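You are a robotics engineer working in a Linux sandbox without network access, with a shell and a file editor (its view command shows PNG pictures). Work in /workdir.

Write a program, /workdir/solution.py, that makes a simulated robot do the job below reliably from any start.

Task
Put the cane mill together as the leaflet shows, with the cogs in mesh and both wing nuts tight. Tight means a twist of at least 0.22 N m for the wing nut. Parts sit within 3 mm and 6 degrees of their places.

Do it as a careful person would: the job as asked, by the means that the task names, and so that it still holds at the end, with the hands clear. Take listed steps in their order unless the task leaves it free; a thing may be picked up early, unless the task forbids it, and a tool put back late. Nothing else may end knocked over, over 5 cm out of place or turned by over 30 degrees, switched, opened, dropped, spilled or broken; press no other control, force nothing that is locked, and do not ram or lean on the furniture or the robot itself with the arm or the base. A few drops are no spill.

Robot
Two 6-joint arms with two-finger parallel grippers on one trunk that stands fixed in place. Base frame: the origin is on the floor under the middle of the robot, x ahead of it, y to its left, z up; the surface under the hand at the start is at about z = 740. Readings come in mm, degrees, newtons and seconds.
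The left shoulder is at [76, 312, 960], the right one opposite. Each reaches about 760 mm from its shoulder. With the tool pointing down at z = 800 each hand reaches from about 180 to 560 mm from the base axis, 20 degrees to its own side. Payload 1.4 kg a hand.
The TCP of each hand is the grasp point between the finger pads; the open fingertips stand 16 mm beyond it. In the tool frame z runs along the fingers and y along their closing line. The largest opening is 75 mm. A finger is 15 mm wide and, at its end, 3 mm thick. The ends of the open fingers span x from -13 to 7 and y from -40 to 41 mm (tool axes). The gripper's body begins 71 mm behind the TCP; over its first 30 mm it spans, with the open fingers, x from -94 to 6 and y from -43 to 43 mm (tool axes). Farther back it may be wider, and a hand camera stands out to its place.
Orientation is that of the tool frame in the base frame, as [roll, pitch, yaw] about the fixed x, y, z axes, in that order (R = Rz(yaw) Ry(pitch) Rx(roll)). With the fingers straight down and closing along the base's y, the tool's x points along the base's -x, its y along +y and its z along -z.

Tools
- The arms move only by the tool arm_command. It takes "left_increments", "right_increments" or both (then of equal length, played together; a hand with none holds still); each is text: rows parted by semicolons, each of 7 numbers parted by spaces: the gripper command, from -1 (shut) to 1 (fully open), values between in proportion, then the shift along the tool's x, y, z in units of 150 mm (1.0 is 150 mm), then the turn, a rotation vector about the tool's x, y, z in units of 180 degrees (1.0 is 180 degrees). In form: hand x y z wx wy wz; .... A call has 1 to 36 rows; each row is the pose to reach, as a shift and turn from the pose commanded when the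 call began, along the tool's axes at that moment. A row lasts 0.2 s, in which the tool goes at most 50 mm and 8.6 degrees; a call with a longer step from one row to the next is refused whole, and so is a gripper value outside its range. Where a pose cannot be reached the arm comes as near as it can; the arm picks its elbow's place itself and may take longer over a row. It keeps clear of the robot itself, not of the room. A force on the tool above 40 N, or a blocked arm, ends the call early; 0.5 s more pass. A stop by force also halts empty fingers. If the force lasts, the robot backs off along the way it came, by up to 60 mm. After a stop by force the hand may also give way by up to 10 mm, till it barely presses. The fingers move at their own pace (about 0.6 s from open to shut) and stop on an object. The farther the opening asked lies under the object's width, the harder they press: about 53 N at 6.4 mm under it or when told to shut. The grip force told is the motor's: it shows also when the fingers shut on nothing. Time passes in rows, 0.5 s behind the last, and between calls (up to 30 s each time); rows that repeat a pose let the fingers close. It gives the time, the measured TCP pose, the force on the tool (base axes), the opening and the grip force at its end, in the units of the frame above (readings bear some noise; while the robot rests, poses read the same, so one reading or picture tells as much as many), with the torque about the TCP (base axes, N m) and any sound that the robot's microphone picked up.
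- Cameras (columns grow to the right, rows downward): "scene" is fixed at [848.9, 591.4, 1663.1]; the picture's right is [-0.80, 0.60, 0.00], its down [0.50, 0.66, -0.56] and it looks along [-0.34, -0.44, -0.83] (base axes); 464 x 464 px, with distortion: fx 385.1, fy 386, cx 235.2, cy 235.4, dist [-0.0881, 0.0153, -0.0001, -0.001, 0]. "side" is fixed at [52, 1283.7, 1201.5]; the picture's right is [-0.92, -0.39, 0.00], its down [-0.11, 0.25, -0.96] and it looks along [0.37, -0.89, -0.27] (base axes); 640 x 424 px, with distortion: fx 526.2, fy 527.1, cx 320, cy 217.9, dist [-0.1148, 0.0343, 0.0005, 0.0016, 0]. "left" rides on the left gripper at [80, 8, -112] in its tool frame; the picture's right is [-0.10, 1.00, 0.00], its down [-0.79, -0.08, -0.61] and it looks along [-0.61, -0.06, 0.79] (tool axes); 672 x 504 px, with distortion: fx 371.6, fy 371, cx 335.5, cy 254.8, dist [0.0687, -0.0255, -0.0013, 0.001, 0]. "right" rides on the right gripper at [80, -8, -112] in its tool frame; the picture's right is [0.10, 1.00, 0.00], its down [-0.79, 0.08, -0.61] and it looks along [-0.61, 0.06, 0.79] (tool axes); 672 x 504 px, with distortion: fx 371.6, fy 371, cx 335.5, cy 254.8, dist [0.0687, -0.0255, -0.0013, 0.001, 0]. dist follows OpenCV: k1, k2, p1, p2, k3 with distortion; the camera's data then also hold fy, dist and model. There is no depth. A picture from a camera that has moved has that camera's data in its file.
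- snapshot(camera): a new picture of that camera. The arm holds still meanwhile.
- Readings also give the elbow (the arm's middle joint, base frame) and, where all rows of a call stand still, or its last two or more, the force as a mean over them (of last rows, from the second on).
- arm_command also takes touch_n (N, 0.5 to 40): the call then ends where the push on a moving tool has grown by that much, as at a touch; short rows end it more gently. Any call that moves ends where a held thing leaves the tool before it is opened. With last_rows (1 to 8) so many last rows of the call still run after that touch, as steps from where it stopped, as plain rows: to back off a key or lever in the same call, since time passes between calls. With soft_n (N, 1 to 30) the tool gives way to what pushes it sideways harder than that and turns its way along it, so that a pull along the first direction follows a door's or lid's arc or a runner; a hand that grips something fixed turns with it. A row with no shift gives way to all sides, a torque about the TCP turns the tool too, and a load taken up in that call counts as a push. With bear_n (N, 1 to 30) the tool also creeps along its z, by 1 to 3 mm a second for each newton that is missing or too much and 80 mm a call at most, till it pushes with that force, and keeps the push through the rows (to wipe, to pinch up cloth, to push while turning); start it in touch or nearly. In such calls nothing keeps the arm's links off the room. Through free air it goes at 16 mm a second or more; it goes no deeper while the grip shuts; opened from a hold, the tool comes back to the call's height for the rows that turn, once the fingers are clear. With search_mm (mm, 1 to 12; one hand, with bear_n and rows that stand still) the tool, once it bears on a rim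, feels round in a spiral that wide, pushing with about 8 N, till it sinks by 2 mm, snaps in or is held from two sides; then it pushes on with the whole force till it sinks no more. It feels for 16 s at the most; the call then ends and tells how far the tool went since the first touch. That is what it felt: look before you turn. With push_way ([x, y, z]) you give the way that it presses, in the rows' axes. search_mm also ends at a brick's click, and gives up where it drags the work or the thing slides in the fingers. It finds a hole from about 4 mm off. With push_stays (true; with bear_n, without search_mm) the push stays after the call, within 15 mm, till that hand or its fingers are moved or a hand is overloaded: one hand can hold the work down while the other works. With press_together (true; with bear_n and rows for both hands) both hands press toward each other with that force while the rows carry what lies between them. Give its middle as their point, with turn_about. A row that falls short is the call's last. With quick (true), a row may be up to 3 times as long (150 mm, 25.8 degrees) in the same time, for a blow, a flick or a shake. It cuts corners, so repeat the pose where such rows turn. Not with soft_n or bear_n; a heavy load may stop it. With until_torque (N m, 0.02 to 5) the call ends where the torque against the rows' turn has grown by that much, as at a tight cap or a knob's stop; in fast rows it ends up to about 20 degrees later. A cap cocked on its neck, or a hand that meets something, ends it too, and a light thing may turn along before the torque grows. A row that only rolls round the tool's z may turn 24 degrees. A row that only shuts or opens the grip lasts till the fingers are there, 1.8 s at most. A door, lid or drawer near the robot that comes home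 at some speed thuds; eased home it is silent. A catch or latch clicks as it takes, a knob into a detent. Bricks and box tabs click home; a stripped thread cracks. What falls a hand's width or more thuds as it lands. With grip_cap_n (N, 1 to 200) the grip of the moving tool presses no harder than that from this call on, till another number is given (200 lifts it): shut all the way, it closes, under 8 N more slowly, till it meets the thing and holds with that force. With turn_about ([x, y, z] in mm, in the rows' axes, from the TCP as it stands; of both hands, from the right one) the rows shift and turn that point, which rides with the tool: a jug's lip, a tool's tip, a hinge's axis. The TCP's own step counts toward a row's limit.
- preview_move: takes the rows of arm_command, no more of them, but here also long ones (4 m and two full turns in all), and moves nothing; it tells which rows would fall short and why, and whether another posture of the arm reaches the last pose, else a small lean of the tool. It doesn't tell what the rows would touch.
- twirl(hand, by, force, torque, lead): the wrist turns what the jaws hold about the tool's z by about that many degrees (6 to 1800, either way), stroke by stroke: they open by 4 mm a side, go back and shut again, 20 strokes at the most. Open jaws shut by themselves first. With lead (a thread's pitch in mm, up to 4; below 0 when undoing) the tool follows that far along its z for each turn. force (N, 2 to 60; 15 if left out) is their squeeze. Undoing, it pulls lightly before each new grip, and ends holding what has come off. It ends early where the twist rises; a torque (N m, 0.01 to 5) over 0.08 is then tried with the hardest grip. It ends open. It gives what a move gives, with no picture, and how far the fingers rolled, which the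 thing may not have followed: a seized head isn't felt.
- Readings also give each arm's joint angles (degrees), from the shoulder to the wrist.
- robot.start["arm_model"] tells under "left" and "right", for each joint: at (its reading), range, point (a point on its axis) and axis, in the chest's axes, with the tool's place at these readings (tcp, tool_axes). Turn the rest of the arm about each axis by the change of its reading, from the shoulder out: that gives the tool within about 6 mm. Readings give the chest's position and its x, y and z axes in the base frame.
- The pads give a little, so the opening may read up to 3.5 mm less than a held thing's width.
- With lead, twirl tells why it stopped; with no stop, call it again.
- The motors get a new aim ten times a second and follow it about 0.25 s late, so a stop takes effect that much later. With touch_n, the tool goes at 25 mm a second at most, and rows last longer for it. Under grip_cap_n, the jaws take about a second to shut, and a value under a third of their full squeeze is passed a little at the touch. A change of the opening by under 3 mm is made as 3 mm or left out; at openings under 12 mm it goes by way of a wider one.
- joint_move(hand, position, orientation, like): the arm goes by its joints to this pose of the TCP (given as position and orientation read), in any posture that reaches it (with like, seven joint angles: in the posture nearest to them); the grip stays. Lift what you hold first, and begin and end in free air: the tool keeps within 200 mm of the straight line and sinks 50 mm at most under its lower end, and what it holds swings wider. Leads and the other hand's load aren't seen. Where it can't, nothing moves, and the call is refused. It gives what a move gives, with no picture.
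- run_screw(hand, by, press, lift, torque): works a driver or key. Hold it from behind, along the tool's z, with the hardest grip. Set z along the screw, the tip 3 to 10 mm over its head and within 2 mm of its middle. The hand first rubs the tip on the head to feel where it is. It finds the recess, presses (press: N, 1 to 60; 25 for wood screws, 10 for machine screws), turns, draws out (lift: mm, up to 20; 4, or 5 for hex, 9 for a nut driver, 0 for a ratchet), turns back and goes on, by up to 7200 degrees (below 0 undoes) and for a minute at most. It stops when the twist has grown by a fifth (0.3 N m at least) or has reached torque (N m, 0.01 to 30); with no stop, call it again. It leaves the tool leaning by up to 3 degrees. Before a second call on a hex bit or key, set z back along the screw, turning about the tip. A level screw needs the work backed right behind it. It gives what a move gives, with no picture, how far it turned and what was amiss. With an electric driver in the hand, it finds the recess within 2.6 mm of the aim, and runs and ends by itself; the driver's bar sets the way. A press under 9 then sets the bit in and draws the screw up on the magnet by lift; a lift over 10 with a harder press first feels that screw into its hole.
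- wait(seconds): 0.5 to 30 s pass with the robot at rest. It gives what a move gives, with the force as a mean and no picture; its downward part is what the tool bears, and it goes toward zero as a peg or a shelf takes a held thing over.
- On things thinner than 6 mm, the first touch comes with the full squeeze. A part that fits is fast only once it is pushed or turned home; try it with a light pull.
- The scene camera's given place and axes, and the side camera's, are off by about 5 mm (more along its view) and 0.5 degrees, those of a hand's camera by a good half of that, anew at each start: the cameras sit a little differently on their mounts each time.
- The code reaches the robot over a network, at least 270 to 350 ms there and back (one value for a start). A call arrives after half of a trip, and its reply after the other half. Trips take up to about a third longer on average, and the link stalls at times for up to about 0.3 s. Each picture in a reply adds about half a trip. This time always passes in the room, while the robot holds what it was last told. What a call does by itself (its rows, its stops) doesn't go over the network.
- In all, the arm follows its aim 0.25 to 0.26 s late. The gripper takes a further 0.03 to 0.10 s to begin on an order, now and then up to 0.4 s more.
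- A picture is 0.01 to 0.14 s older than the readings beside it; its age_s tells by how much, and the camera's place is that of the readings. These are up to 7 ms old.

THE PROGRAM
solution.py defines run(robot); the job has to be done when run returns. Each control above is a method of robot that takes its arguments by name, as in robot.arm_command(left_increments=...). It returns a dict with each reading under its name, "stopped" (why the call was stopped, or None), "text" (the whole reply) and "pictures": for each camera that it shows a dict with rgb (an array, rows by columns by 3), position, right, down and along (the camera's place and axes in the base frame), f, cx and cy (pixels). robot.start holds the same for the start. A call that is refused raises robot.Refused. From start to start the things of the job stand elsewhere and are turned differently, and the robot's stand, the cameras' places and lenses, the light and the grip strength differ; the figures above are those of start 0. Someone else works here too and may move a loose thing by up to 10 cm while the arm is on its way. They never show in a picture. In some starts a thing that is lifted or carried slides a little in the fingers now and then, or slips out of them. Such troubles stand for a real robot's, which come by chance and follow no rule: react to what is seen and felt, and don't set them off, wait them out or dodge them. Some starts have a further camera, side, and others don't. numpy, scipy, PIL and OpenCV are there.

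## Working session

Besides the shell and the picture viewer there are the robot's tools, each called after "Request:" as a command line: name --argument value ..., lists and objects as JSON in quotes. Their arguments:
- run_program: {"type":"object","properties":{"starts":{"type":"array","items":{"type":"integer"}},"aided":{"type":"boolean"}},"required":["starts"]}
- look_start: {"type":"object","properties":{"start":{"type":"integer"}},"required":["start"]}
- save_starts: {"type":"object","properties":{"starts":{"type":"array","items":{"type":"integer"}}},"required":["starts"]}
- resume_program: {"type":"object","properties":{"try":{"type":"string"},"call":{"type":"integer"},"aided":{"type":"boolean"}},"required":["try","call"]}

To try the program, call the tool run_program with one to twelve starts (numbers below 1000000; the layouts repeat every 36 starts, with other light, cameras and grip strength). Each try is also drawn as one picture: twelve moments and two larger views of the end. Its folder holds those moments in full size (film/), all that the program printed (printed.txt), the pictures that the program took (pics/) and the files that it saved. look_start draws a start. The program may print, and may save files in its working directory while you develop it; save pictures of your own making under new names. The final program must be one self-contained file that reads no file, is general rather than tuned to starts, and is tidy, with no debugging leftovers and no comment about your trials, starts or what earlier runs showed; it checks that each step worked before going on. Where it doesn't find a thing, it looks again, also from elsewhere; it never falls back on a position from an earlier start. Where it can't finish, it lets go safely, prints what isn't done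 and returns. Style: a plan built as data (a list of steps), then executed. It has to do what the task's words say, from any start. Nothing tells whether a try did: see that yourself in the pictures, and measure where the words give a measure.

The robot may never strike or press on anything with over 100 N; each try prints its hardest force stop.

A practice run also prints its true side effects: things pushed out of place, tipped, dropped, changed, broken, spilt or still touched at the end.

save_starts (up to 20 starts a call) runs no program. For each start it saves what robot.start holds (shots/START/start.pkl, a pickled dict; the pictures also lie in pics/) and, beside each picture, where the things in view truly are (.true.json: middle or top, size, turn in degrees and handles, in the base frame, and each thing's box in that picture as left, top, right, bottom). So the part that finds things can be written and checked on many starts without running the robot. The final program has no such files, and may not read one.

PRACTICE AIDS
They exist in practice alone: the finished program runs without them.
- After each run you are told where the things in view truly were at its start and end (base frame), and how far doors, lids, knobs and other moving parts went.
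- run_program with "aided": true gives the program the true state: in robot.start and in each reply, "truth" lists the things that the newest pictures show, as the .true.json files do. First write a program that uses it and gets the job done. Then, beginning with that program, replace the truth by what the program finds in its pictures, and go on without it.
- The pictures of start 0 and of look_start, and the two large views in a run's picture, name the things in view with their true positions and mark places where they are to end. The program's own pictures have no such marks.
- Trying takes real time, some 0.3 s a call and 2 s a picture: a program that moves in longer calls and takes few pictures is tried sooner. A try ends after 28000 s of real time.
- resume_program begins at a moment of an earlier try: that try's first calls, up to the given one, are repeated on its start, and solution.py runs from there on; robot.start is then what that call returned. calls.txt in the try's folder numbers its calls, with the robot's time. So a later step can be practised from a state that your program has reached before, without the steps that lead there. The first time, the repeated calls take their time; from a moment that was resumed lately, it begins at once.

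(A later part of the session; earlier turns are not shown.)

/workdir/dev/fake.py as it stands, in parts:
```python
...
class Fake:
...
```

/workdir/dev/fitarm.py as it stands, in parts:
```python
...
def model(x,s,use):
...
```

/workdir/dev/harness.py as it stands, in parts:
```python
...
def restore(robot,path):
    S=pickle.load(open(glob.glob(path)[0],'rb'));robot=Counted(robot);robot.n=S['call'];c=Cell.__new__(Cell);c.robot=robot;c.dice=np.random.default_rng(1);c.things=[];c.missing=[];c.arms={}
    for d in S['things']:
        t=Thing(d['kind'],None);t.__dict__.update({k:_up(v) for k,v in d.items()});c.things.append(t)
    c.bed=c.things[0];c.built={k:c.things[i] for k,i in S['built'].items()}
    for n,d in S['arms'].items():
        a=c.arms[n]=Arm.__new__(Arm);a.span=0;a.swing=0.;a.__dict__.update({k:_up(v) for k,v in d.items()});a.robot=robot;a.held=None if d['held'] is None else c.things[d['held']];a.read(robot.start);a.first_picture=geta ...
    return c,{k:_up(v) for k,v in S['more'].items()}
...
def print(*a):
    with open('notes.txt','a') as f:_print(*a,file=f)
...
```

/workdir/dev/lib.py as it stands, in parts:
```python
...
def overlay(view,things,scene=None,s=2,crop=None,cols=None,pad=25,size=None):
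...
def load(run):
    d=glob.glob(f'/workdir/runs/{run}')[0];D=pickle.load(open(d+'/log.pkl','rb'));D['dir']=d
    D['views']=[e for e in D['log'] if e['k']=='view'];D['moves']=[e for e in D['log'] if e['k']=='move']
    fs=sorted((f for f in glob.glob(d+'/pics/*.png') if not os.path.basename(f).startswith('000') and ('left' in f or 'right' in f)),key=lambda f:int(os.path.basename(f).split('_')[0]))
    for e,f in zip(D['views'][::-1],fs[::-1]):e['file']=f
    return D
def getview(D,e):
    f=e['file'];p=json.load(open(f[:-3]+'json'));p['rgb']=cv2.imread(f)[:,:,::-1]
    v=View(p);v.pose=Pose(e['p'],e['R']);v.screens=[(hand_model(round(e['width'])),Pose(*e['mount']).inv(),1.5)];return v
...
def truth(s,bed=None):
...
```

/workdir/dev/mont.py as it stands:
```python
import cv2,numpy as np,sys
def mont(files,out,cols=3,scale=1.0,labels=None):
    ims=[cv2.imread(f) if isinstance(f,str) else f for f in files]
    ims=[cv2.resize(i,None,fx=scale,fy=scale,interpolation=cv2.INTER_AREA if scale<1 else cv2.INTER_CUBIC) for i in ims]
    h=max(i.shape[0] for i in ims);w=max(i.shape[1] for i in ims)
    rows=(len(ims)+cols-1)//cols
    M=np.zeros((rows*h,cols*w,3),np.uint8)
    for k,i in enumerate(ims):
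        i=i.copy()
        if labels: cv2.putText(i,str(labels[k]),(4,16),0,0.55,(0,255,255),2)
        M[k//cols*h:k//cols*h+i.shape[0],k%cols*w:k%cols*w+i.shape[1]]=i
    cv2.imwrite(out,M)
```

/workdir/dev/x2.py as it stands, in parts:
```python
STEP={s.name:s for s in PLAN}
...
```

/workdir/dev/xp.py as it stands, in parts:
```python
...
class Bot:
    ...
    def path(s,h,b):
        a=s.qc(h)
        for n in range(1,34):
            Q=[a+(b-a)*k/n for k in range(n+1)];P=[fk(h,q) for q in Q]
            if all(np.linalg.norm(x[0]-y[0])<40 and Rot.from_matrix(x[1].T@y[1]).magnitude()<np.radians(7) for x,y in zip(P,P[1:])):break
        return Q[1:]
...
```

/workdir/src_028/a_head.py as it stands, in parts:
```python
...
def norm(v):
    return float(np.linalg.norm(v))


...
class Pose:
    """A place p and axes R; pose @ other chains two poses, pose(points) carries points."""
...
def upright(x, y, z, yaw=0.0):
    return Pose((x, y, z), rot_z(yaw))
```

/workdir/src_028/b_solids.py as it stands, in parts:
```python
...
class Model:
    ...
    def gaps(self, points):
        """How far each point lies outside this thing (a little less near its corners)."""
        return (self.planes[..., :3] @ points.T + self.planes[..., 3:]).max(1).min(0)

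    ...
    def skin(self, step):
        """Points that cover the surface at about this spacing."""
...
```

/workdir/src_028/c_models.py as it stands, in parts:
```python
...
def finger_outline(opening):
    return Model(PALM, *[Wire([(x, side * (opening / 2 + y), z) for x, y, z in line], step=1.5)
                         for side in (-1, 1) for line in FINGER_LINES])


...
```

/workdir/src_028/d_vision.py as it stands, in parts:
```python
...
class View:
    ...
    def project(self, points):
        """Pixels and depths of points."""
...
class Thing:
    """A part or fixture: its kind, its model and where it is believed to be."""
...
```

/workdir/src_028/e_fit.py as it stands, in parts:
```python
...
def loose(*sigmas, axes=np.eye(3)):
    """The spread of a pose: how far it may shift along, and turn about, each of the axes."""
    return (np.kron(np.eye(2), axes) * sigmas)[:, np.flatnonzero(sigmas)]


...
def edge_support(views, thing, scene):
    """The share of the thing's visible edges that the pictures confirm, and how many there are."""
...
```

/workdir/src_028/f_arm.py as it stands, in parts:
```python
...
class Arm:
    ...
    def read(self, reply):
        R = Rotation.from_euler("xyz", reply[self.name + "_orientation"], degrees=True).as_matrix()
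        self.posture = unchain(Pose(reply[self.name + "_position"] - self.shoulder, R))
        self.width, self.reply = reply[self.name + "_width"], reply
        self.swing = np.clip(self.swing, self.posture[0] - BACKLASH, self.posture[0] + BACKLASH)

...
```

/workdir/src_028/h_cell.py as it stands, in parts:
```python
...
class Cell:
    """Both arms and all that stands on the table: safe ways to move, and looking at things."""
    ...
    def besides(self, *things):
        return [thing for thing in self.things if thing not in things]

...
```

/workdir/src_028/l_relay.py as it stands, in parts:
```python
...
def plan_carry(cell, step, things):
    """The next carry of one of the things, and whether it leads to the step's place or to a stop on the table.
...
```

View /workdir/dev/m0.png

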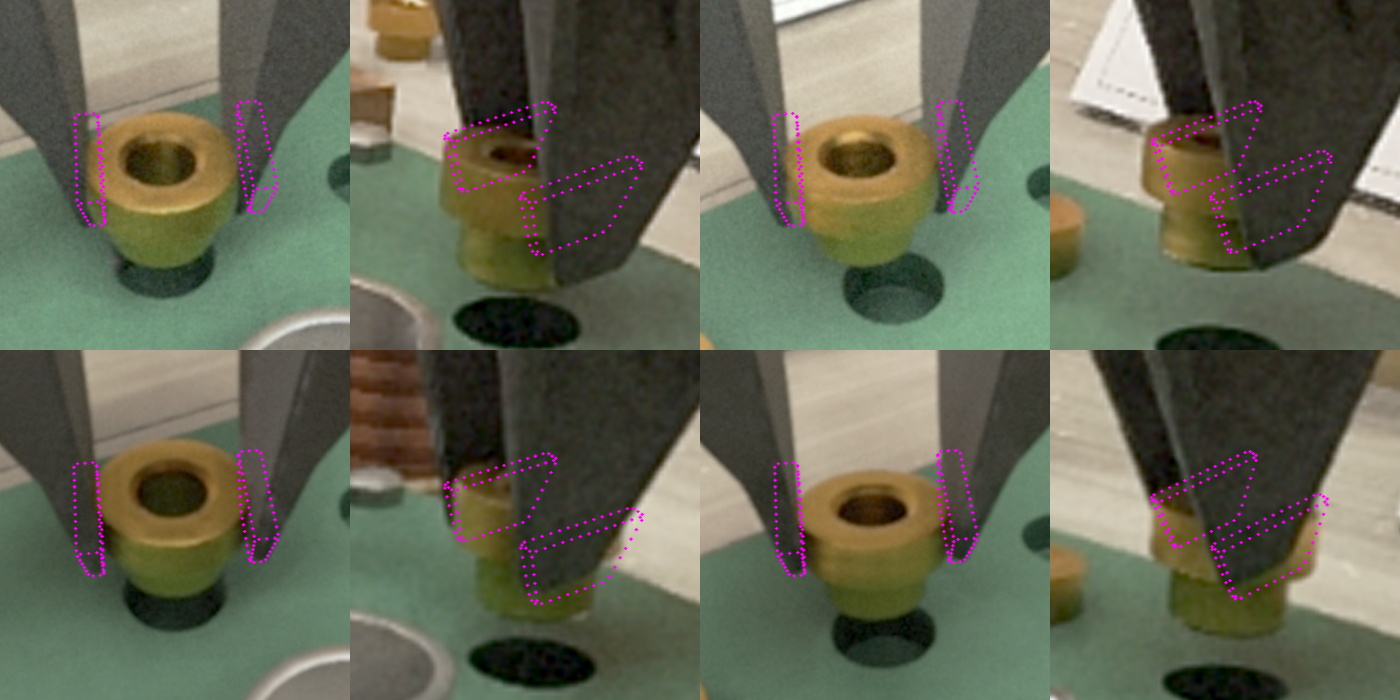

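```bash
cat > /tmp/m1.py <<'E'
import sys;sys.path.insert(0,'/workdir/dev')
from lib import *
ims=[]
for s in (8,2,49,66,59,15,21,28):
    D=load(f'028_start{s}')
    for n in ('left','right'):
        V=[e for e in D['views'] if e['arm']==n and e['width']>74][:8]
        used=Pose(*V[0]['mount']);out=[]
        p=json.load(open(D['dir']+f'/pics/000_{n}.json'))
        for e in V:
            v=getview(D,e);v.screens=[];v.pose=Pose((80,8 if n=='left' else -8,-112),used.R)
            hand=Thing('hand',Pose(),finger_outline(e['width']))
            fit([v],[hand],[],{v:loose(3,3,4,.1,.1,.1)},(10,8,6,4,3,2,1.5,1,1))
            out.append((*v.pose.p,edge_support([v],hand,[])[0]))
        out=np.array(out);print(s,n,'used',used.p,'med',np.median(out,0),'sd',out.std(0),'f',p['f'],'z',out[:,2].round(1))
    if s in(8,2):
        e=[e for e in D['views'] if e['arm']=='left'][0];v=getview(D,e);v.pose=Pose(*e['mount']);v.screens=[];v.rgb=np.uint8(255*(v.rgb/255.)**.6)
        ims.append(overlay(v,[Thing('hand',Pose(),finger_outline(e['width']))],crop=(130,220,560,440),s=3))
cv2.imwrite('/workdir/dev/m0.png',np.vstack(ims))
E
cd /workdir; python /tmp/m1.py
```

```text
8 left used [  79.09    7.96 -106.93] med [  84.54    6.11 -116.3     0.82] sd [1.6  0.55 2.83 0.19] f 371.6 z [-116.4 -111.6 -116.3 -116.3 -109.6 -116.5 -110.6 -116.4]
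8 right used [  84.24   -8.3  -118.47] med [  84.23   -8.28 -118.44    0.91] sd [0.03 0.01 0.07 0.01] f 371.6 z [-118.4 -118.4 -118.4 -118.5 -118.5 -118.3 -118.5 -118.5]
2 left used [  80.16    8.7  -113.52] med [  80.13    8.73 -113.58    0.87] sd [0.04 0.02 0.07 0.02] f 371.6 z [-113.6 -113.6 -113.5 -113.6 -113.6 -113.4 -113.6 -113.6]
2 right used [  80.16   -8.98 -110.47] med [  80.15   -8.97 -110.48    0.9 ] sd [0.04 0.01 0.09 0.01] f 371.6 z [-110.5 -110.5 -110.5 -110.5 -110.2 -110.5 -110.5 -110.5]
49 left used [  78.65    5.83 -111.77] med [  78.63    5.85 -111.72    0.87] sd [0.01 0.01 0.04 0.03] f 371.6 z [-111.6 -111.7 -111.8 -111.7 -111.7 -111.7 -111.8 -111.7]
49 right used [  81.45   -5.08 -112.52] med [  81.37   -5.1  -112.5     0.91] sd [0.06 0.03 0.12 0.02] f 371.6 z [-112.4 -112.4 -112.2 -112.6 -112.6 -112.5 -112.6 -112.5]
66 left used [  81.79   11.91 -118.68] med [  81.82   11.77 -118.66    0.9 ] sd [0.02 0.01 0.04 0.01] f 371.6 z [-118.7 -118.7 -118.6 -118.7 -118.7 -118.6 -118.7 -118.7]
66 right used [  78.11  -10.59 -111.03] med [  78.26  -10.61 -110.87    0.91] sd [0.02 0.01 0.03 0.02] f 371.6 z [-110.9 -110.8 -110.9 -110.9 -110.9 -110.8 -110.9 -110.9]
59 left used [  81.49    9.87 -114.42] med [  81.65    9.87 -114.3     0.91] sd [0.02 0.01 0.03 0.01] f 371.6 z [-114.3 -114.3 -114.3 -114.3 -114.3 -114.3 -114.4 -114.3]
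59 right used [  75.87   -8.27 -106.29] med [  75.88   -8.24 -106.27    0.88] sd [0.02 0.01 0.03 0.03] f 371.6 z [-106.2 -106.3 -106.2 -106.3 -106.3 -106.3 -106.3 -106.3]
15 left used [  83.32    8.29 -117.83] med [  83.4     8.24 -117.71    0.89] sd [0.02 0.02 0.05 0.03] f 371.6 z [-117.6 -117.7 -117.7 -117.7 -117.6 -117.7 -117.8 -117.7]
15 right used [  81.35   -5.68 -111.52] med [  81.44   -5.7  -111.44    0.91] sd [0.01 0.01 0.02 0.02] f 371.6 z [-111.4 -111.4 -111.4 -111.5 -111.4 -111.4 -111.4 -111.5]
21 left used [  81.57   10.49 -110.63] med [  81.7    10.44 -110.56    0.9 ] sd [0.42 0.33 2.28 0.2 ] f 371.6 z [-110.4 -110.6 -116.1 -110.6 -110.5 -110.5 -115.5 -110.6]
21 right used [  86.79   -7.88 -116.75] med [  86.85   -7.9  -116.74    0.88] sd [1.44 0.02 2.16 0.23] f 371.6 z [-121.3 -122.1 -119.5 -116.7 -116.6 -116.7 -116.7 -116.8]
28 left used [  77.09    7.91 -111.86] med [  77.23    7.9  -111.83    0.88] sd [0.01 0.02 0.03 0.02] f 371.6 z [-111.8 -111.8 -111.8 -111.8 -111.8 -111.8 -111.9 -111.9]
28 right used [  83.11   -6.87 -118.25] med [  83.32   -6.97 -118.03    0.88] sd [0.02 0.01 0.04 0.02] f 371.6 z [-118.  -118.  -118.  -118.  -118.  -118.  -118.1 -118.1]
```

View /workdir/dev/m0.png

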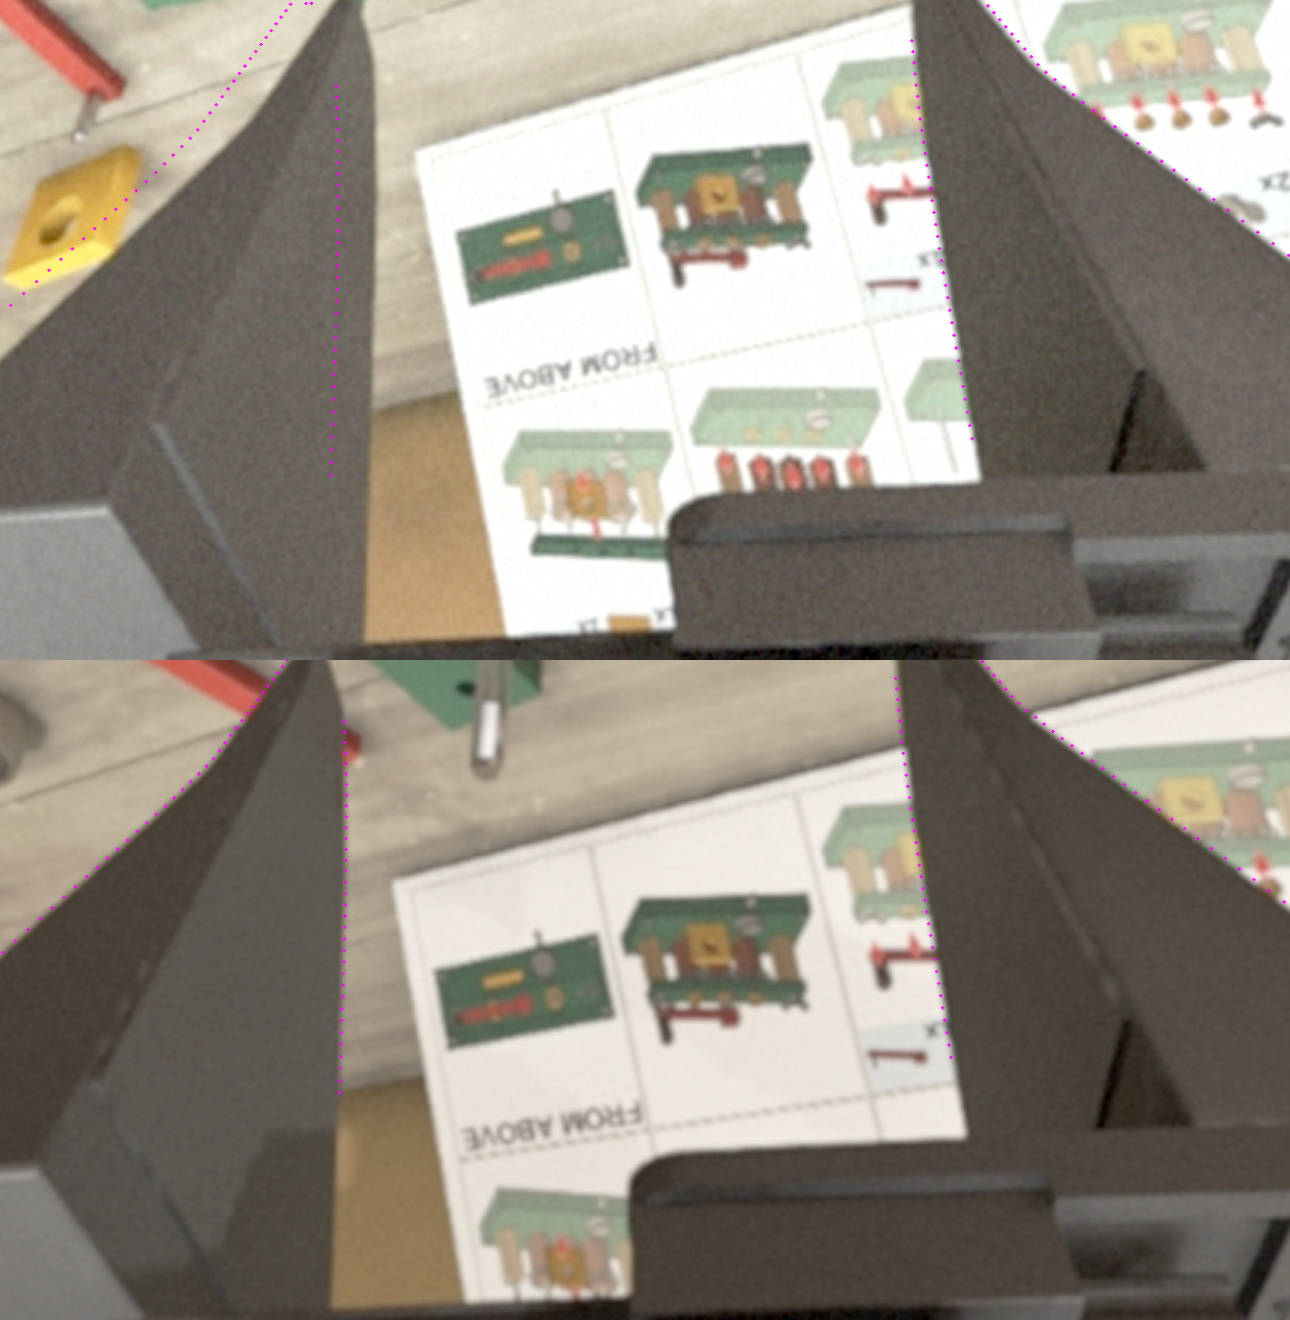

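```bash
cat > /tmp/p4.py <<'E'
import sys;sys.path.insert(0,'/workdir/dev')
from lib import *
# run calls x,y,z radius_mm
D=load(sys.argv[1]);P=np.array(eval(sys.argv[3]),float);R=float(sys.argv[4]);ims=[]
for c in map(int,sys.argv[2].split(',')):
    e=min(D['views'],key=lambda e:abs(e['call']-c));v=getview(D,e);uv=v.project(P)[0];r=v.focal[0]*R/norm(P-v.pose.p)
    v.rgb=np.uint8(255*(v.rgb/255.)**.75);im=overlay(v,[],crop=(uv[0]-r,uv[1]-r,uv[0]+r,uv[1]+r),size=280)[::-1,::-1][:280,:280].copy();cv2.putText(im,f"{e['call']} d{norm(P-v.pose.p):.0f}",(4,16),0,.5,(0,255,255),1);ims.append(im)
ims+=[0*ims[0]]*(-len(ims)%5 if len(ims)>5 else 0)
cv2.imwrite('/workdir/dev/m0.png',np.vstack([np.hstack(ims[i:i+5]) for i in range(0,len(ims),5)]))
E
cd /workdir/dev; python /tmp/p4.py 028_start2 58,60,129,147,149,151,180,182,195,199 "(388,330,750)" 50; cat ../src/d_vision.py
```

```text
# ---------------------------------------------------------------------------------- pictures

def sample(image, uv):
    """The image's values at the places uv (any shape that ends in 2)."""
    flat = np.asarray(uv, np.float32).reshape(-1, 2)
    width = 1024
    grid = np.resize(flat, (len(flat) // width + 1, width, 2))
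    values = cv2.remap(image, grid, None, cv2.INTER_LINEAR, borderMode=cv2.BORDER_REPLICATE)
    return values.reshape(-1, *image.shape[2:])[:len(flat)].reshape(uv.shape[:-1] + image.shape[2:])


class View:
    """A picture, its lens and the pose of its camera (x right, y down, z along)."""

    def __init__(self, picture):
        self.rgb = np.asarray(picture["rgb"])
        self.focal = vec(picture["f"], picture.get("fy", picture["f"]))
        self.centre = vec(picture["cx"], picture["cy"])
        self.dist = np.array(picture.get("dist", np.zeros(5)), float)
        u, _, v = np.linalg.svd(np.array([picture["right"], picture["down"], picture["along"]], float).T)
        self.pose = Pose(picture["position"], u @ v)
        self.size = vec(*self.rgb.shape[1::-1])
        self.screens, self.table_tint = [], None

    @property
    @functools.lru_cache(3)
    def light(self):
        return cv2.GaussianBlur(self.rgb.astype(np.float32) ** 2 / 255, (0, 0), 0.6)

    def project(self, points):
        """Pixels and depths of points."""
        local = (points - self.pose.p) @ self.pose.R
        depth = local[..., 2]
        x, y = np.moveaxis(np.clip(local[..., :2] / np.maximum(depth, 1)[..., None], -1.3, 1.3), -1, 0)
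        k1, k2, p1, p2, k3 = self.dist
        r2 = x * x + y * y
        gain = 1 + r2 * (k1 + r2 * (k2 + r2 * k3))
        uv = np.stack([x * gain + 2 * p1 * x * y + p2 * (r2 + 2 * x * x),
                       y * gain + p1 * (r2 + 2 * y * y) + 2 * p2 * x * y], -1)
        return uv * self.focal + self.centre, depth

    def rays(self, uv):
        """Unit directions through pixels."""
        lens = np.array([[self.focal[0], 0, self.centre[0]], [0, self.focal[1], self.centre[1]], [0, 0, 1]])
        flat = cv2.undistortPoints(np.asarray(uv, float).reshape(-1, 1, 2), lens, self.dist)[:, 0]
        rays = np.c_[flat, np.ones(len(flat))] @ self.pose.R.T
        return rays / np.linalg.norm(rays, axis=1, keepdims=True)

    def on_level(self, uv, z):
        rays = self.rays(uv)
        return self.pose.p + rays * ((z - self.pose.p[2]) / np.minimum(rays[:, 2], -1e-3))[:, None]

    def frames(self, points, margin=4):
        uv, depth = self.project(points)
        return (depth > 20) & (uv > margin).all(-1) & (uv < self.size - 1 - margin).all(-1)

    def shows(self, points, things=()):
        """Which points are in the picture and hidden neither by the things nor by a hand."""
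        seen = self.frames(points)
        covers = [(thing.model, thing.pose, -0.25) for thing in things]
        for model, pose, grown in covers + [(m, self.pose @ p, g) for m, p, g in self.screens]:
            if seen.any():
                back = pose.inv()
                seen[seen] = ~model.hides(back(self.pose.p), back(points[seen]), grown)
        return seen

    def across(self, points, tangents):
        """Pixels of edge points, the edges' normals in the picture and the foreshortening."""
        uv, depth = self.project(points)
        along = self.project(points + 0.1 * tangents)[0] - uv
        length = np.maximum(np.linalg.norm(along, axis=-1, keepdims=True), 1e-9)
        return uv, along[..., ::-1] / length * (1, -1), length[..., 0] * depth * 10 / self.focal[0]

    def edge_profiles(self, uv, normals, reach):
        """The strength of an edge at each half pixel within reach of the places uv."""
        offsets = np.arange(-reach - 1, reach + 1.01, 0.5)
        sideways = normals[:, ::-1] * (1, -1)
        grid = (uv[:, None, None] + offsets[:, None, None] * normals[:, None, None]
                + vec(-2, -1, 0, 1, 2)[:, None] * sideways[:, None, None])
        lines = sample(self.light, grid).mean(2)
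        slope = (lines[:, 4:] - lines[:, :-4]) * 0.25 + (lines[:, 3:-1] - lines[:, 1:-3]) * 0.5
        colour = slope - slope.mean(2, keepdims=True)
        tone = np.sqrt(255 * lines.mean((1, 2)) + 64)[:, None]
        gain = 765 / (tone * np.sqrt(tone + 6))
        return offsets[2:-2], gain * np.sqrt((slope ** 2).mean(2) + 4 * (colour ** 2).mean(2))

    @functools.lru_cache(6)
    def edge_layers(self):
        """For six directions of the normal, how surely (up to 255) each pixel lies on an edge."""
        tone = np.sqrt(255 * cv2.blur(self.light.mean(2), (5, 5)) + 64)
        slopes = np.array([cv2.Sobel(self.light, -1, *order, ksize=3, scale=1 / 8) for order in ((1, 0), (0, 1))])
        slopes = 2 * slopes - slopes.mean(3, keepdims=True)
        slopes *= (765 / (tone * np.sqrt(tone + 6)))[..., None]
        xx, xy, yy = ((slopes[i] * slopes[j]).mean(2) for i, j in ((0, 0), (0, 1), (1, 1)))
        layers = []
        for c, s in [rot_z(30 * k)[:2, 0].tolist() for k in range(6)]:
            across = c * c * xx + 2 * c * s * xy + s * s * yy
            layers.append(np.uint8(255 * (across / (xx + yy + 1e-3)) ** 2 * saturate(np.sqrt(np.abs(across)))))
        return layers

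    @functools.lru_cache(8)
    def edge_maps(self, blur):
        """The same for an edge within blur pixels."""
        square = np.ones((2 * (blur // 2) + 1,) * 2, np.uint8)
        return np.array([cv2.GaussianBlur(cv2.dilate(layer, square), (0, 0), 0.5 * blur) for layer in self.edge_layers()])

    @functools.lru_cache(3)
    def tints(self):
        """Each pixel's redness, blueness and brightness, as logarithms against the bare table."""
        red, green, blue = cv2.split(0.5 * cv2.log(self.light + 0.25))
        tints = np.dstack([red - green, blue - green, green])
        if self.table_tint is None:
            spots = np.array(list(itertools.product(range(280, 840, 12), range(-560, 560, 12), [TABLE])), float)
            table = sample(tints, self.project(spots[self.shows(spots)])[0])
            table = table[(np.abs(table[:, :2] - (0.08, -0.12)) < (0.16, 0.25)).all(1)]
            self.table_tint = np.median(table, axis=0) if len(table) > 20 else np.float32([0.08, -0.12, 2])
        return tints - self.table_tint

    @functools.lru_cache(6)
    def likeness(self, kind):
        """From 0 to 1, how much each pixel has the colour of this kind of thing."""
        inside = [np.minimum(tint - low, high - tint) / soft
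                  for tint, (low, high), soft in zip(cv2.split(self.tints()), COLOURS[kind], (0.08, 0.08, 0.25))]
        return np.clip(0.5 + np.min(inside, 0), 0, 1) * (self.bores() if kind == "wing nut" else 1)

    def bores(self):
        """From 0 to 1, how surely each pixel is near a dark spot with bright pixels all round it."""
        tone, line = self.tints()[..., 2], np.ones((1, 23), np.uint8)
        slant = np.eye(17, dtype=np.uint8)
        closed = [cv2.morphologyEx(tone, cv2.MORPH_CLOSE, np.ascontiguousarray(element))
                  for element in (line, line.T, slant, slant[::-1])]
        depth = cv2.GaussianBlur(np.min(closed, 0) - tone, (0, 0), 1.0)
        return cv2.dilate(np.clip((depth - 0.35) / 0.4, 0, 1), cv2.getStructuringElement(cv2.MORPH_ELLIPSE, (15, 15)))


class Thing:
    """A part or fixture: its kind, its model and where it is believed to be."""

    def __init__(self, kind, pose, model=None):
        self.kind, self.pose, self.model = kind, pose, model or MODELS[kind]
        self.seat = None        # once it is built in, the pose that it should have


def visible_edges(view, thing, scene):
    """The thing's edge points that the view shows, with tangents and weights, in its own frame."""
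    points, tangents, weights = thing.model.edges(thing.pose.inv()(view.pose.p))
    keep = weights > 0
    others = [other for other in scene if other is not thing]
    keep[keep] = view.shows(thing.pose(points[keep]), [thing] + others)
    return points[keep], tangents[keep], weights[keep]


def visible_faces(view, thing, scene):
    """Points of the thing's body that the view shows, in its own frame."""
    points = thing.model.paint
    return points[view.shows(thing.pose(points), [other for other in scene if other is not thing])]


def saturate(strength):
    return strength ** 2 / (strength ** 2 + 4.0 ** 2)


def match_edges(view, points, tangents, reach):
    """For model edge points, the likeliest picture edge: normals, offsets and confidences."""
    uv, normals, length = view.across(points, tangents)
    offsets, strength = view.edge_profiles(uv, normals, np.ceil(reach * 2 + 1))
    before, here, after = strength[:, :-2], strength[:, 1:-1], strength[:, 2:]
    peak = (here >= before) & (here > after)
    places = offsets[1:-1] + 0.25 * np.clip((before - after) / np.minimum(before - 2 * here + after, -1e-6), -1, 1)
    merit = peak * saturate(here) * here ** 0.25 * np.exp(-0.5 * (places / reach) ** 2)
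    best = np.arange(len(uv)), merit.argmax(1)
    return uv, normals, places[best], peak[best] * saturate(here[best]) * np.minimum(1, 1.5 * length)


def edge_slopes(view, points, normals):
    """How many pixels each edge point moves across its edge per mm along the base's axes."""
    uv = view.project(points)[0]
    return np.stack([np.einsum("ij,ij->i", view.project(points + 0.05 * axis)[0] - uv, normals)
                     for axis in np.eye(3)], 1) / 0.05


def step_slopes(slopes, points, pivot):
    """The same for a step (shift, turn) of a pose at the pivot."""
    return np.c_[slopes, np.cross(points - pivot, slopes) * np.pi / 180]
```

View /workdir/dev/m0.png

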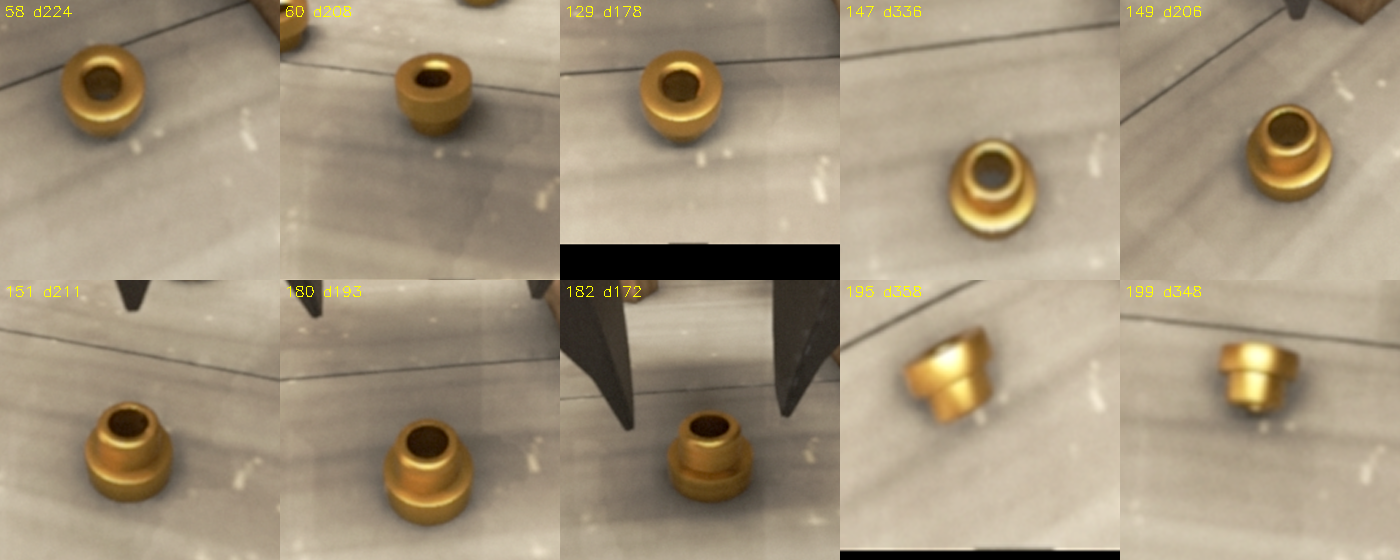

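```bash
cd /workdir/dev; cat t9.py t3.py fake.py; cat ../src/b_solids.py | sed -n 1,163p
```

```text
"""planner dry run for some steps only: t9.py 'kind,kind' starts"""
from fake import *
import time
exec(open('x2.py').read())
for s in map(int,sys.argv[2:]):
    c=Cell(Fake(s));c.bed=Thing('bed',upright(520,40,774,-90));c.things=[c.bed]+truth(s)+[Thing('wing nut',upright(330,-250-60*k,740,s*37+50*k)) for k in (0,1)];o=[];t0=time.time()
    for step in PLAN:
        if step.work is not fit_part:continue
        k=step.kind
        if k not in sys.argv[1].split(','):
            t=c.loose(k)[0];t.seat=t.pose=c.bed.pose@step.place;continue
        o.append(str(c.loose(k)[0].pose.p[:2].round())+'%.0f'%c.loose(k)[0].pose.yaw)
        for _ in range(4):
            t1=time.time()
            try:h,direct=plan_carry(c,step,sorted(c.loose(k),key=lambda t:t.pose.p[0])[:3])
            except Trouble:
                o.append(k[:3]+' NONE');t=c.loose(k)[0];t.seat=t.pose=c.bed.pose@step.place;break
            t=h.thing;z=(t.pose@h.tool).R;y=(h.goal@h.tool).R;hd=lambda R:np.degrees(np.arctan2(-R[0,1],R[1,1]))
            o.append('%s%s%s p%.0f %.0f>%.0f c%.0f %s'%(k[:3],GRIPS[k].index(h.grip),h.arm.name[0],np.degrees(np.arcsin(-z[2,0])),hd(z),hd(y),h.cost,'' if direct else 'STOP%s'%(h.goal.p[:2].round())))
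            t.pose=h.goal
            if direct:t.seat=h.goal;break
    print(s,round(time.time()-t0),' | '.join(o),flush=True)
from fake import *
import time
exec(open('x2.py').read())
for s in map(int,sys.argv[1:]):
    c=Cell(Fake(s));c.bed=Thing('bed',upright(520,40,774,-90));c.things=[c.bed]+truth(s)+[Thing('wing nut',upright(330,-250-60*k,740,s*37+50*k)) for k in (0,1)];o=[];t0=time.time()
    for step in PLAN:
        if step.work is not fit_part:continue
        k=step.kind
        for _ in range(3):
            t1=time.time()
            try:h,direct=plan_carry(c,step,sorted(c.loose(k),key=lambda t:t.pose.p[0])[:3])
            except Trouble:
                o.append(k[:3]+' NONE');t=c.loose(k)[0];t.seat=t.pose=c.bed.pose@step.place;break
            t=h.thing;z=(t.pose@h.tool).R;y=(h.goal@h.tool).R;hd=lambda R:np.degrees(np.arctan2(-R[0,1],R[1,1]))
            o.append('%s%s%s p%.0f %.0f>%.0f c%.0f %s'%(k[:3],GRIPS[k].index(h.grip),h.arm.name[0],np.degrees(np.arcsin(-z[2,0])),hd(z),hd(y),h.cost,'' if direct else 'STOP%s %.0fs'%(h.goal.p.round(),time.time()-t1)))
            t.pose=h.goal
            if direct:t.seat=h.goal;break
    print(s,round(time.time()-t0),' | '.join(o))
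"""a kinematic stand-in for the robot, for dry runs"""
from lib import *
class Fake:
    class Refused(Exception):pass
    def __init__(s,n):
        s.start=pickle.load(open(f'/workdir/shots/{n}/start.pkl','rb'));s.r=dict(s.start);s.rows=0;s.calls=0
        s.cmd={h:Pose(s.r[h+'_position'],Rotation.from_euler('xyz',s.r[h+'_orientation'],degrees=True).as_matrix()) for h in('left','right')}
    def arm_command(s,**a):
        for h in s.cmd:
            if h+'_increments' in a:
                rows=np.array([r.split() for r in a[h+'_increments'].split(';')],float);s.rows+=len(rows);s.calls+=1
                P=[Pose(r[1:4]*150,turn(r[4:]*180)) for r in rows]
                for x,y in zip([Pose()]+P,P):
                    d=y.minus(x)/(3 if a.get('quick') else 1);assert norm(d[:3])<50 and norm(d[3:])<8.6
                s.cmd[h]=s.cmd[h]@P[-1];s.r[h+'_position']=list(s.cmd[h].p);s.r[h+'_orientation']=Rotation.from_matrix(s.cmd[h].R).as_euler('xyz',degrees=True);s.r[h+'_width']=(rows[-1,0]+1)*37.5
        s.r.update(stopped=None,text='');return dict(s.r)
    def snapshot(s,camera): return dict(s.r)

    def joint_move(s,hand,position,orientation,like):
        s.cmd[hand]=Pose(position,Rotation.from_euler('xyz',orientation,degrees=True).as_matrix());s.r[hand+'_position']=position;s.r[hand+'_orientation']=orientation;return dict(s.r)
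# ------------------------------------------------------------------------------ solid models

def spread(count):
    return (np.arange(count) + 0.5) / count


class Block:
    """A convex solid with flat faces. Edges that lie lower than floor are not looked for."""

    def __init__(self, corners, weight=1.0, floor=-np.inf, step=3.0):
        self.corners = np.array(corners, float)
        planes = ConvexHull(self.corners).equations
        self.planes = planes[np.unique(np.round(planes, 4) + 0.0, axis=0, return_index=True)[1]]
        on = np.abs(self.corners @ self.planes[:, :3].T + self.planes[:, 3]) < 1e-3
        points, tangents, faces = [np.zeros((0, 3))], [np.zeros((0, 3))], [np.zeros((0, 2), int)]
        for i, j in itertools.combinations(range(len(self.corners)), 2):
            shared = np.flatnonzero(on[i] & on[j])
            a, b = self.corners[i], self.corners[j]
            if weight and len(shared) >= 2 and max(a[2], b[2]) > floor:
                count = max(1, int(norm(b - a) / step + 0.37))
                points.append(a + np.outer(spread(count), b - a))
                tangents.append(np.tile((b - a) / norm(b - a), (count, 1)))
                faces.append(np.tile(shared[:2], (count, 1)))
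        self.points, self.tangents = np.vstack(points), np.vstack(tangents)
        self.faces, self.weight = np.vstack(faces), weight

    def edges(self, eye):
        facing = self.planes[:, :3] @ eye + self.planes[:, 3] > 0
        fronts = facing[self.faces].sum(1)
        return self.points, self.tangents, self.weight * np.choose(fronts, [0.0, 1.0, 0.6])


class Rim:
    """A level circle that shows as an edge and hides nothing, such as the mouth of a hole."""
    planes = corners = None

    def __init__(self, radius, z, at=(0, 0), weight=1.0, step=2.0, faces_up=True):
        angles = 2 * np.pi * spread(int(np.clip(2 * np.pi * radius / step + 0.37, 10, 60)))
        self.outward = np.c_[np.cos(angles), np.sin(angles), 0 * angles]
        self.points = self.outward * radius + (*at, z)
        self.tangents = np.cross(UP, self.outward)
        self.weight, self.sense = weight, 1 if faces_up else -1

    def edges(self, eye):
        seen = self.sense * (eye[2] - self.points[0, 2]) > 0
        return self.points, self.tangents, np.full(len(self.points), self.weight * seen)


class Wire:
    """A bent line that shows as an edge from everywhere and hides nothing."""
    planes = corners = None

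    def __init__(self, bends, weight=1.0, step=2.0):
        points, tangents = [], []
        for a, b in zip(np.array(bends[:-1], float), np.array(bends[1:], float)):
            count = max(2, int(norm(b - a) / step + 0.37))
            points.append(a + np.outer(spread(count), b - a))
            tangents.append(np.tile((b - a) / norm(b - a), (count, 1)))
        self.points, self.tangents, self.weight = np.vstack(points), np.vstack(tangents), weight

    def edges(self, eye):
        return self.points, self.tangents, np.full(len(self.points), self.weight)


class Round:
    """An upright cylinder or cone; weights are those of its lower rim, outline and upper rim."""

    def __init__(self, radius, low, high, at=(0, 0), top_radius=None, weights=(0, 1, 1), step=2.5):
        self.radii = vec(radius, top_radius or radius)
        self.low, self.high, self.at, self.weights = low, high, vec(*at, 0), weights
        self.rims = [Rim(r, z, at, step=step) for r, z in zip(self.radii, (low, high))]
        self.slope = (self.radii[0] - self.radii[1]) / (high - low)
        self.levels = spread(max(1, int((high - low) / step + 0.37)))
        angles = 2 * np.pi * spread(12)
        ring = np.c_[np.cos(angles), np.sin(angles), 0 * angles]
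        self.corners = np.vstack([self.at + ring * r + z * UP for r, z in zip(self.radii, (low, high))])
        normals = (ring + self.slope * UP) / np.hypot(1, self.slope)
        offsets = -np.einsum("ij,ij->i", normals, self.at + ring * radius * 0.966 + low * UP)
        self.planes = np.vstack([np.c_[normals, offsets], [0, 0, 1, -high], [0, 0, -1, low]])

    def edges(self, eye):
        found = []
        for rim, weight, sense in zip(self.rims, self.weights[::2], (-1, 1)):
            sight = eye - rim.points
            wall = np.einsum("ij,ij->i", rim.outward + self.slope * UP, sight) > 0
            fronts = wall.astype(int) + (sense * sight[:, 2] > 0)
            found.append((rim.points, rim.tangents, weight * np.choose(fronts, [0.0, 1.0, 0.6])))
        sight = eye - self.at - self.low * UP
        cosine = (self.radii[0] - self.slope * sight[2]) / max(norm(sight[:2]), 1e-6)
        for sense in (-1, 1):
            angle = np.arctan2(sight[1], sight[0]) + sense * np.arccos(np.clip(cosine, -1, 1))
            out = vec(np.cos(angle), np.sin(angle), 0)
            a = self.at + out * self.radii[0] + self.low * UP
            b = self.at + out * self.radii[1] + self.high * UP
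            count = len(self.levels)
            found.append((a + np.outer(self.levels, b - a), np.tile((b - a) / norm(b - a), (count, 1)),
                          np.full(count, self.weights[1] * (abs(cosine) < 1))))
        return [np.concatenate(column) for column in zip(*found)]


def box(xs, ys, zs, **options):
    return Block(list(itertools.product(xs, ys, zs)), **options)


class Model:
    """The shapes that make up one thing, in its own frame."""

    def __init__(self, *shapes):
        self.shapes = shapes
        self.solids = [shape for shape in shapes if shape.planes is not None]
        self.corners = np.vstack([solid.corners for solid in self.solids])
        most = max(len(solid.planes) for solid in self.solids)
        self.planes = np.array([np.resize(solid.planes, (most, 4)) for solid in self.solids])
        self.middle = (self.corners.min(0) + self.corners.max(0)) / 2
        self.radius = np.linalg.norm(self.corners - self.middle, axis=1).max()

    def edges(self, eye):
        """Points, tangents and weights of the edges that face an eye."""
        return [np.concatenate(column) for column in zip(*(s.edges(eye) for s in self.shapes))]

    def hides(self, eye, points, grown=-0.25):
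        """Which points lie in or behind this thing, seen from the eye."""
        rays = points - eye
        share = np.clip(rays @ (self.middle - eye) / np.einsum("ij,ij->i", rays, rays), 0, 1)
        hidden = np.linalg.norm(eye + rays * share[:, None] - self.middle, axis=1) < self.radius + 3
        if hidden.any():
            outside = (self.planes[..., :3] @ eye + self.planes[..., 3] - grown)[..., None]
            rate = self.planes[..., :3] @ rays[hidden].T
            cross = -outside / np.where(np.abs(rate) < 1e-9, 1e-9, rate)
            enter = np.where(rate <= -1e-9, cross, 0).max(1)
            leave = np.where(rate > -1e-9, cross, 1).min(1)
            hidden[hidden] = (np.maximum(enter, 0) < np.minimum(leave, 1)).any(0)
        return hidden

    def gaps(self, points):
        """How far each point lies outside this thing (a little less near its corners)."""
        return (self.planes[..., :3] @ points.T + self.planes[..., 3:]).max(1).min(0)

    def body(self):
        """The biggest of the solids."""
        return Model(max(self.solids, key=lambda solid: np.ptp(solid.corners, axis=0).prod()))

    def paint(self):
        """Some points inside the body, whose colour in a picture stands for the thing's."""
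        points = self.body.skin(self.body.radius / 6)
        return self.body.middle + 0.7 * (points[::len(points) // 80 + 1] - self.body.middle)

    @functools.lru_cache(None)
    def skin(self, step):
        """Points that cover the surface at about this spacing."""
        low, high = self.corners.min(0), self.corners.max(0)
        axes = [np.linspace(a, b, int((b - a) / step) + 2) for a, b in zip(low, high)]
        grid = np.stack(np.meshgrid(*axes), -1).reshape(-1, 3)
        heights = self.planes[..., :3] @ grid.T + self.planes[..., 3:]
        solid = heights.max(1).argmin(0)
        heights = heights[solid, :, np.arange(len(grid))]
        gaps, normals = heights.max(1), self.planes[solid, heights.argmax(1), :3]
        points = (grid - normals * gaps[:, None])[np.abs(gaps) < 0.55 * step]
        return np.vstack([points[self.gaps(points) < 0.3], self.corners])
```

```bash
cd /workdir/dev; cat > t10.py <<'E'
"""planner dry run for strays: t10.py 'step,step' n [seed]"""
from fake import *
import time
exec(open('x2.py').read())
rng=np.random.default_rng(int(sys.argv[3]) if len(sys.argv)>3 else 0)
for name in sys.argv[1].split(','):
  for si,st in enumerate(STANCES[STEP[name].kind]):
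    if si==0:continue
    for n in range(int(sys.argv[2])):
        s=int(rng.integers(36));c=Cell(Fake(s));c.bed=Thing('bed',upright(520,40,774,-90));c.things=[c.bed]+truth(s)+[Thing('wing nut',upright(330,-250-60*k,740,s*37+50*k)) for k in (0,1)];o=[];t0=time.time()
        try:
          for step in PLAN:
            if step.work is not fit_part:continue
            t=c.loose(step.kind)[0]
            if step.name==name:break
            t.seat=t.pose=c.bed.pose@step.place
        except IndexError:continue
        home=t.pose.p[:2]
        for _ in range(200):
            u=rng.uniform()**2;p=home*(1-u)+u*vec(520,40)+rng.normal(0,30,2);t.pose=upright(*p,740,rng.uniform(0,360))@st
            if min(x.model.gaps(x.pose.inv()(t.pose(t.model.skin(5)))).min() for x in c.besides(t))>0:break
        gap=min(x.model.gaps(x.pose.inv()(t.pose(t.model.skin(5)))).min() for x in c.besides(t))
        o.append('%s gap%.0f'%(t.pose.p[:2].round(),gap))
        for _ in range(6):
            try:h,direct=plan_carry(c,step,[t])
            except Trouble:o.append('NONE');break
            z=(t.pose@h.tool).R;y=(h.goal@h.tool).R;hd=lambda R:np.degrees(np.arctan2(-R[0,1],R[1,1]));pi=lambda R:np.degrees(np.arcsin(-R[2,0]))
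            o.append('g%s%s p%.0f>%.0f h%.0f>%.0f c%.0f %s'%(GRIPS[t.kind].index(h.grip),h.arm.name[0],pi(z),pi(y),hd(z),hd(y),h.cost,'DONE' if direct else 'T%.0f'%h.goal.tilt))
            t.pose=h.goal
            if direct:break
        print(name,'T%.0f'%st.tilt,s,'%.0fs'%(time.time()-t0),' | '.join(o),flush=True)
E
(timeout 560 python t10.py 'middle lower bush,strainer,right post' 4 > /tmp/a.txt 2>&1 &  timeout 560 python t10.py 'right wing nut,grip,right roller,guide,crank' 3 > /tmp/b.txt 2>&1; wait); cat /tmp/a.txt /tmp/b.txt
```

```text
middle lower bush T90 30 9s [593. 291.] gap7 | g1l p-5>-5 h113>-30 c15 T90 | g0r p-35>55 h150>40 c11 DONE
middle lower bush T90 22 10s [418. 345.] gap29 | g1l p30>30 h-49>-120 c15 T90 | g0l p-35>55 h-120>-30 c12 DONE
middle lower bush T90 0 8s [536. 324.] gap24 | g0l p5>5 h45>-120 c8 T90 | g0l p-35>55 h-120>-30 c12 DONE
middle lower bush T90 19 8s [599. 169.] gap27 | NONE
middle lower bush T72 2 9s [551. 305.] gap18 | NONE
middle lower bush T72 33 13s [491. 318.] gap38 | g0l p17>35 h-98>-30 c12 T90 | g0r p-35>55 h150>40 c11 DONE
middle lower bush T72 25 8s [694. 239.] gap69 | NONE
middle lower bush T72 22 5s [431. 366.] gap43 | g0l p32>-40 h29>-140 c15 T0 | g0l p20>20 h-40>-30 c4 DONE
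middle lower bush T180 32 45s [436. 423.] gap29 | g1l p50>-40 h19>-150 c14 T90 | g0l p-0>-0 h30>-120 c5 T90 | g0l p-35>55 h-120>-30 c12 DONE
middle lower bush T180 10 45s [481. 341.] gap29 | g1l p50>-40 h1>-150 c14 T90 | g0l p0>0 h30>-120 c5 T90 | g0l p-35>55 h-120>-30 c12 DONE
middle lower bush T180 8 33s [611. 331.] gap19 | NONE
middle lower bush T180 28 46s [479. 336.] gap20 | g1l p50>-40 h-25>-150 c17 T90 | g0l p-0>-0 h30>-120 c5 T90 | g0l p-35>55 h-120>-30 c12 DONE
strainer T90 12 14s [ 626. -293.] gap66 | NONE
strainer T90 5 15s [ 521. -286.] gap14 | g0r p10>10 h15>150 c8 T90 | g0r p-40>50 h150>40 c10 DONE
strainer T90 29 15s [ 476. -228.] gap17 | g0r p-0>-0 h16>150 c10 T90 | g0r p-40>50 h150>40 c10 DONE
strainer T90 26 6s [ 519. -365.] gap61 | g0r p50>-40 h-4>150 c10 T0 | g0l p10>10 h-40>-30 c3 DONE
strainer T180 17 50s [ 551. -298.] gap46 | g2r p-40>50 h-108>90 c16 T90 | g0l p50>-40 h-90>-140 c14 T0 | g0l p10>10 h-40>-30 c3 DONE
strainer T180 35 54s [ 629. -244.] gap4 | g2r p50>-40 h20>150 c13 T90 | g0l p-0>-0 h-30>-120 c4 T90 | g0l p-30>60 h-120>-30 c11 DONE
strainer T180 33 60s [ 516. -355.] gap16 | g2r p-40>50 h-107>60 c14 T90 | g0l p-0>-0 h-120>-30 c4 T90 | g0r p-40>50 h150>40 c10 DONE
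strainer T180 2 65s [ 485. -213.] gap6 | g2r p50>-40 h93>150 c21 T90 | g0l p-0>-0 h-30>-120 c4 T90 | g0l p-30>60 h-120>-30 c11 DONE
right post T90 12 9s [438. 357.] gap31 | g2l p35>35 h-13>-120 c14 T90 | g0l p-35>55 h-120>-30 c12 T0 | g0r p30>30 h60>-0 c6 DONE
right post T90 11 3s [422. 164.] gap7 | g0l p-40>50 h-143>-30 c13 T0 | g0r p30>30 h60>-0 c6 DONE
right post T90 27 3s [405. 462.] gap21 | g0l p-40>50 h153>-30 c13 T0 | g0r p30>30 h60>-0 c6 DONE
right post T90 23 12s [462. 337.] gap2 | g2l p-15>-15 h66>-30 c17 T90 | g0r p-40>50 h150>-0 c12 DONE
right wing nut T105 30 22s [ 363. -226.] gap41 | g2r p5>5 h23>60 c10 T105 | g2r p10>10 h60>60 c10 T105 | g2r p10>10 h60>60 c10 T105 | g2r p10>10 h60>60 c10 T105 | g2r p10>10 h60>60 c10 T105 | g2r p10>10 h60>60 c10 T105
right wing nut T105 22 23s [ 293. -272.] gap14 | g2r p30>30 h41>60 c22 T105 | g2r p10>10 h60>60 c10 T105 | g2r p10>10 h60>60 c10 T105 | g2r p10>10 h60>60 c10 T105 | g2r p10>10 h60>60 c10 T105 | g2r p10>10 h60>60 c10 T105
right wing nut T105 0 27s [ 378. -228.] gap50 | g2r p5>5 h-45>60 c11 T105 | g2r p10>10 h60>60 c10 T105 | g2r p10>10 h60>60 c10 T105 | g2r p10>10 h60>60 c10 T105 | g2r p10>10 h60>60 c10 T105 | g2r p10>10 h60>60 c10 T105
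right wing nut T180 19 36s [ 414. -117.] gap16 | g2l p45>-30 h-10>-120 c20 T105 | g2r p5>5 h60>60 c12 T105 | g2r p5>5 h60>60 c12 T105 | g2r p5>5 h60>60 c12 T105 | g2r p5>5 h60>60 c12 T105 | g2r p5>5 h60>60 c12 T105
right wing nut T180 30 30s [ 329. -226.] gap51 | g2r p-30>45 h66>60 c17 T105 | g2r p10>10 h60>60 c10 T105 | g2r p10>10 h60>60 c10 T105 | g2r p10>10 h60>60 c10 T105 | g2r p10>10 h60>60 c10 T105 | g2r p10>10 h60>60 c10 T105
right wing nut T180 18 37s [ 317. -167.] gap69 | g2r p-30>45 h124>60 c18 T105 | g2r p5>5 h60>60 c12 T105 | g2r p5>5 h60>60 c12 T105 | g2r p5>5 h60>60 c12 T105 | g2r p5>5 h60>60 c12 T105 | g2r p5>5 h60>60 c12 T105
grip T87 18 7s [ 613. -317.] gap199 | g1r p47>-40 h44>150 c16 T0 | g0r p30>30 h50>30 c5 DONE
grip T87 12 7s [ 567. -410.] gap256 | g1r p47>-40 h-94>150 c29 T0 | g0r p30>30 h50>30 c5 DONE
grip T87 28 7s [ 474. -441.] gap293 | g1r p47>-40 h-18>150 c13 T0 | g0r p30>30 h50>30 c5 DONE
right roller T83 31 3s [392. 275.] gap8 | g0l p18>18 h19>-120 c8 T83 | g0l p-23>60 h60>-45 c10 DONE
right roller T83 27 0s [371. 259.] gap7 | g0l p-33>50 h137>-45 c12 DONE
right roller T83 29 0s [362. 249.] gap11 | g0l p-23>60 h-81>-45 c9 DONE
guide T90 0 8s [ 730. -318.] gap15 | NONE
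guide T90 11 8s [ 703. -273.] gap85 | NONE
guide T90 9 69s [ 614. -187.] gap6 | g3r p40>40 h-39>60 c19 T90 | g3r p5>5 h60>60 c7 T90 | g3r p5>5 h60>60 c7 T90 | g3r p5>5 h60>60 c7 T90 | g3r p5>5 h60>60 c7 T90 | g3r p5>5 h60>60 c7 T90
guide T90 31 6s [ 624. -312.] gap51 | NONE
guide T90 1 6s [ 682. -185.] gap14 | g1r p50>-40 h32>150 c14 T0 | g0r p40>40 h60>-0 c11 DONE
guide T90 20 6s [ 675. -295.] gap14 | NONE
crank T90 23 3s [ 438. -192.] gap74 | g1r p50>-40 h60>-60 c17 T0 | g1l p40>40 h-60>-0 c9 DONE
crank T90 20 3s [ 517. -289.] gap40 | g1r p50>-40 h43>-60 c16 T0 | g1l p40>40 h-60>-0 c9 DONE
crank T90 24 5s [ 554. -118.] gap1 | NONE
crank T90 22 4s [ 507. -274.] gap57 | NONE
crank T90 34 4s [ 473. -157.] gap41 | NONE
crank T90 17 3s [ 479. -207.] gap90 | g1r p-35>55 h-95>-0 c14 DONE
```

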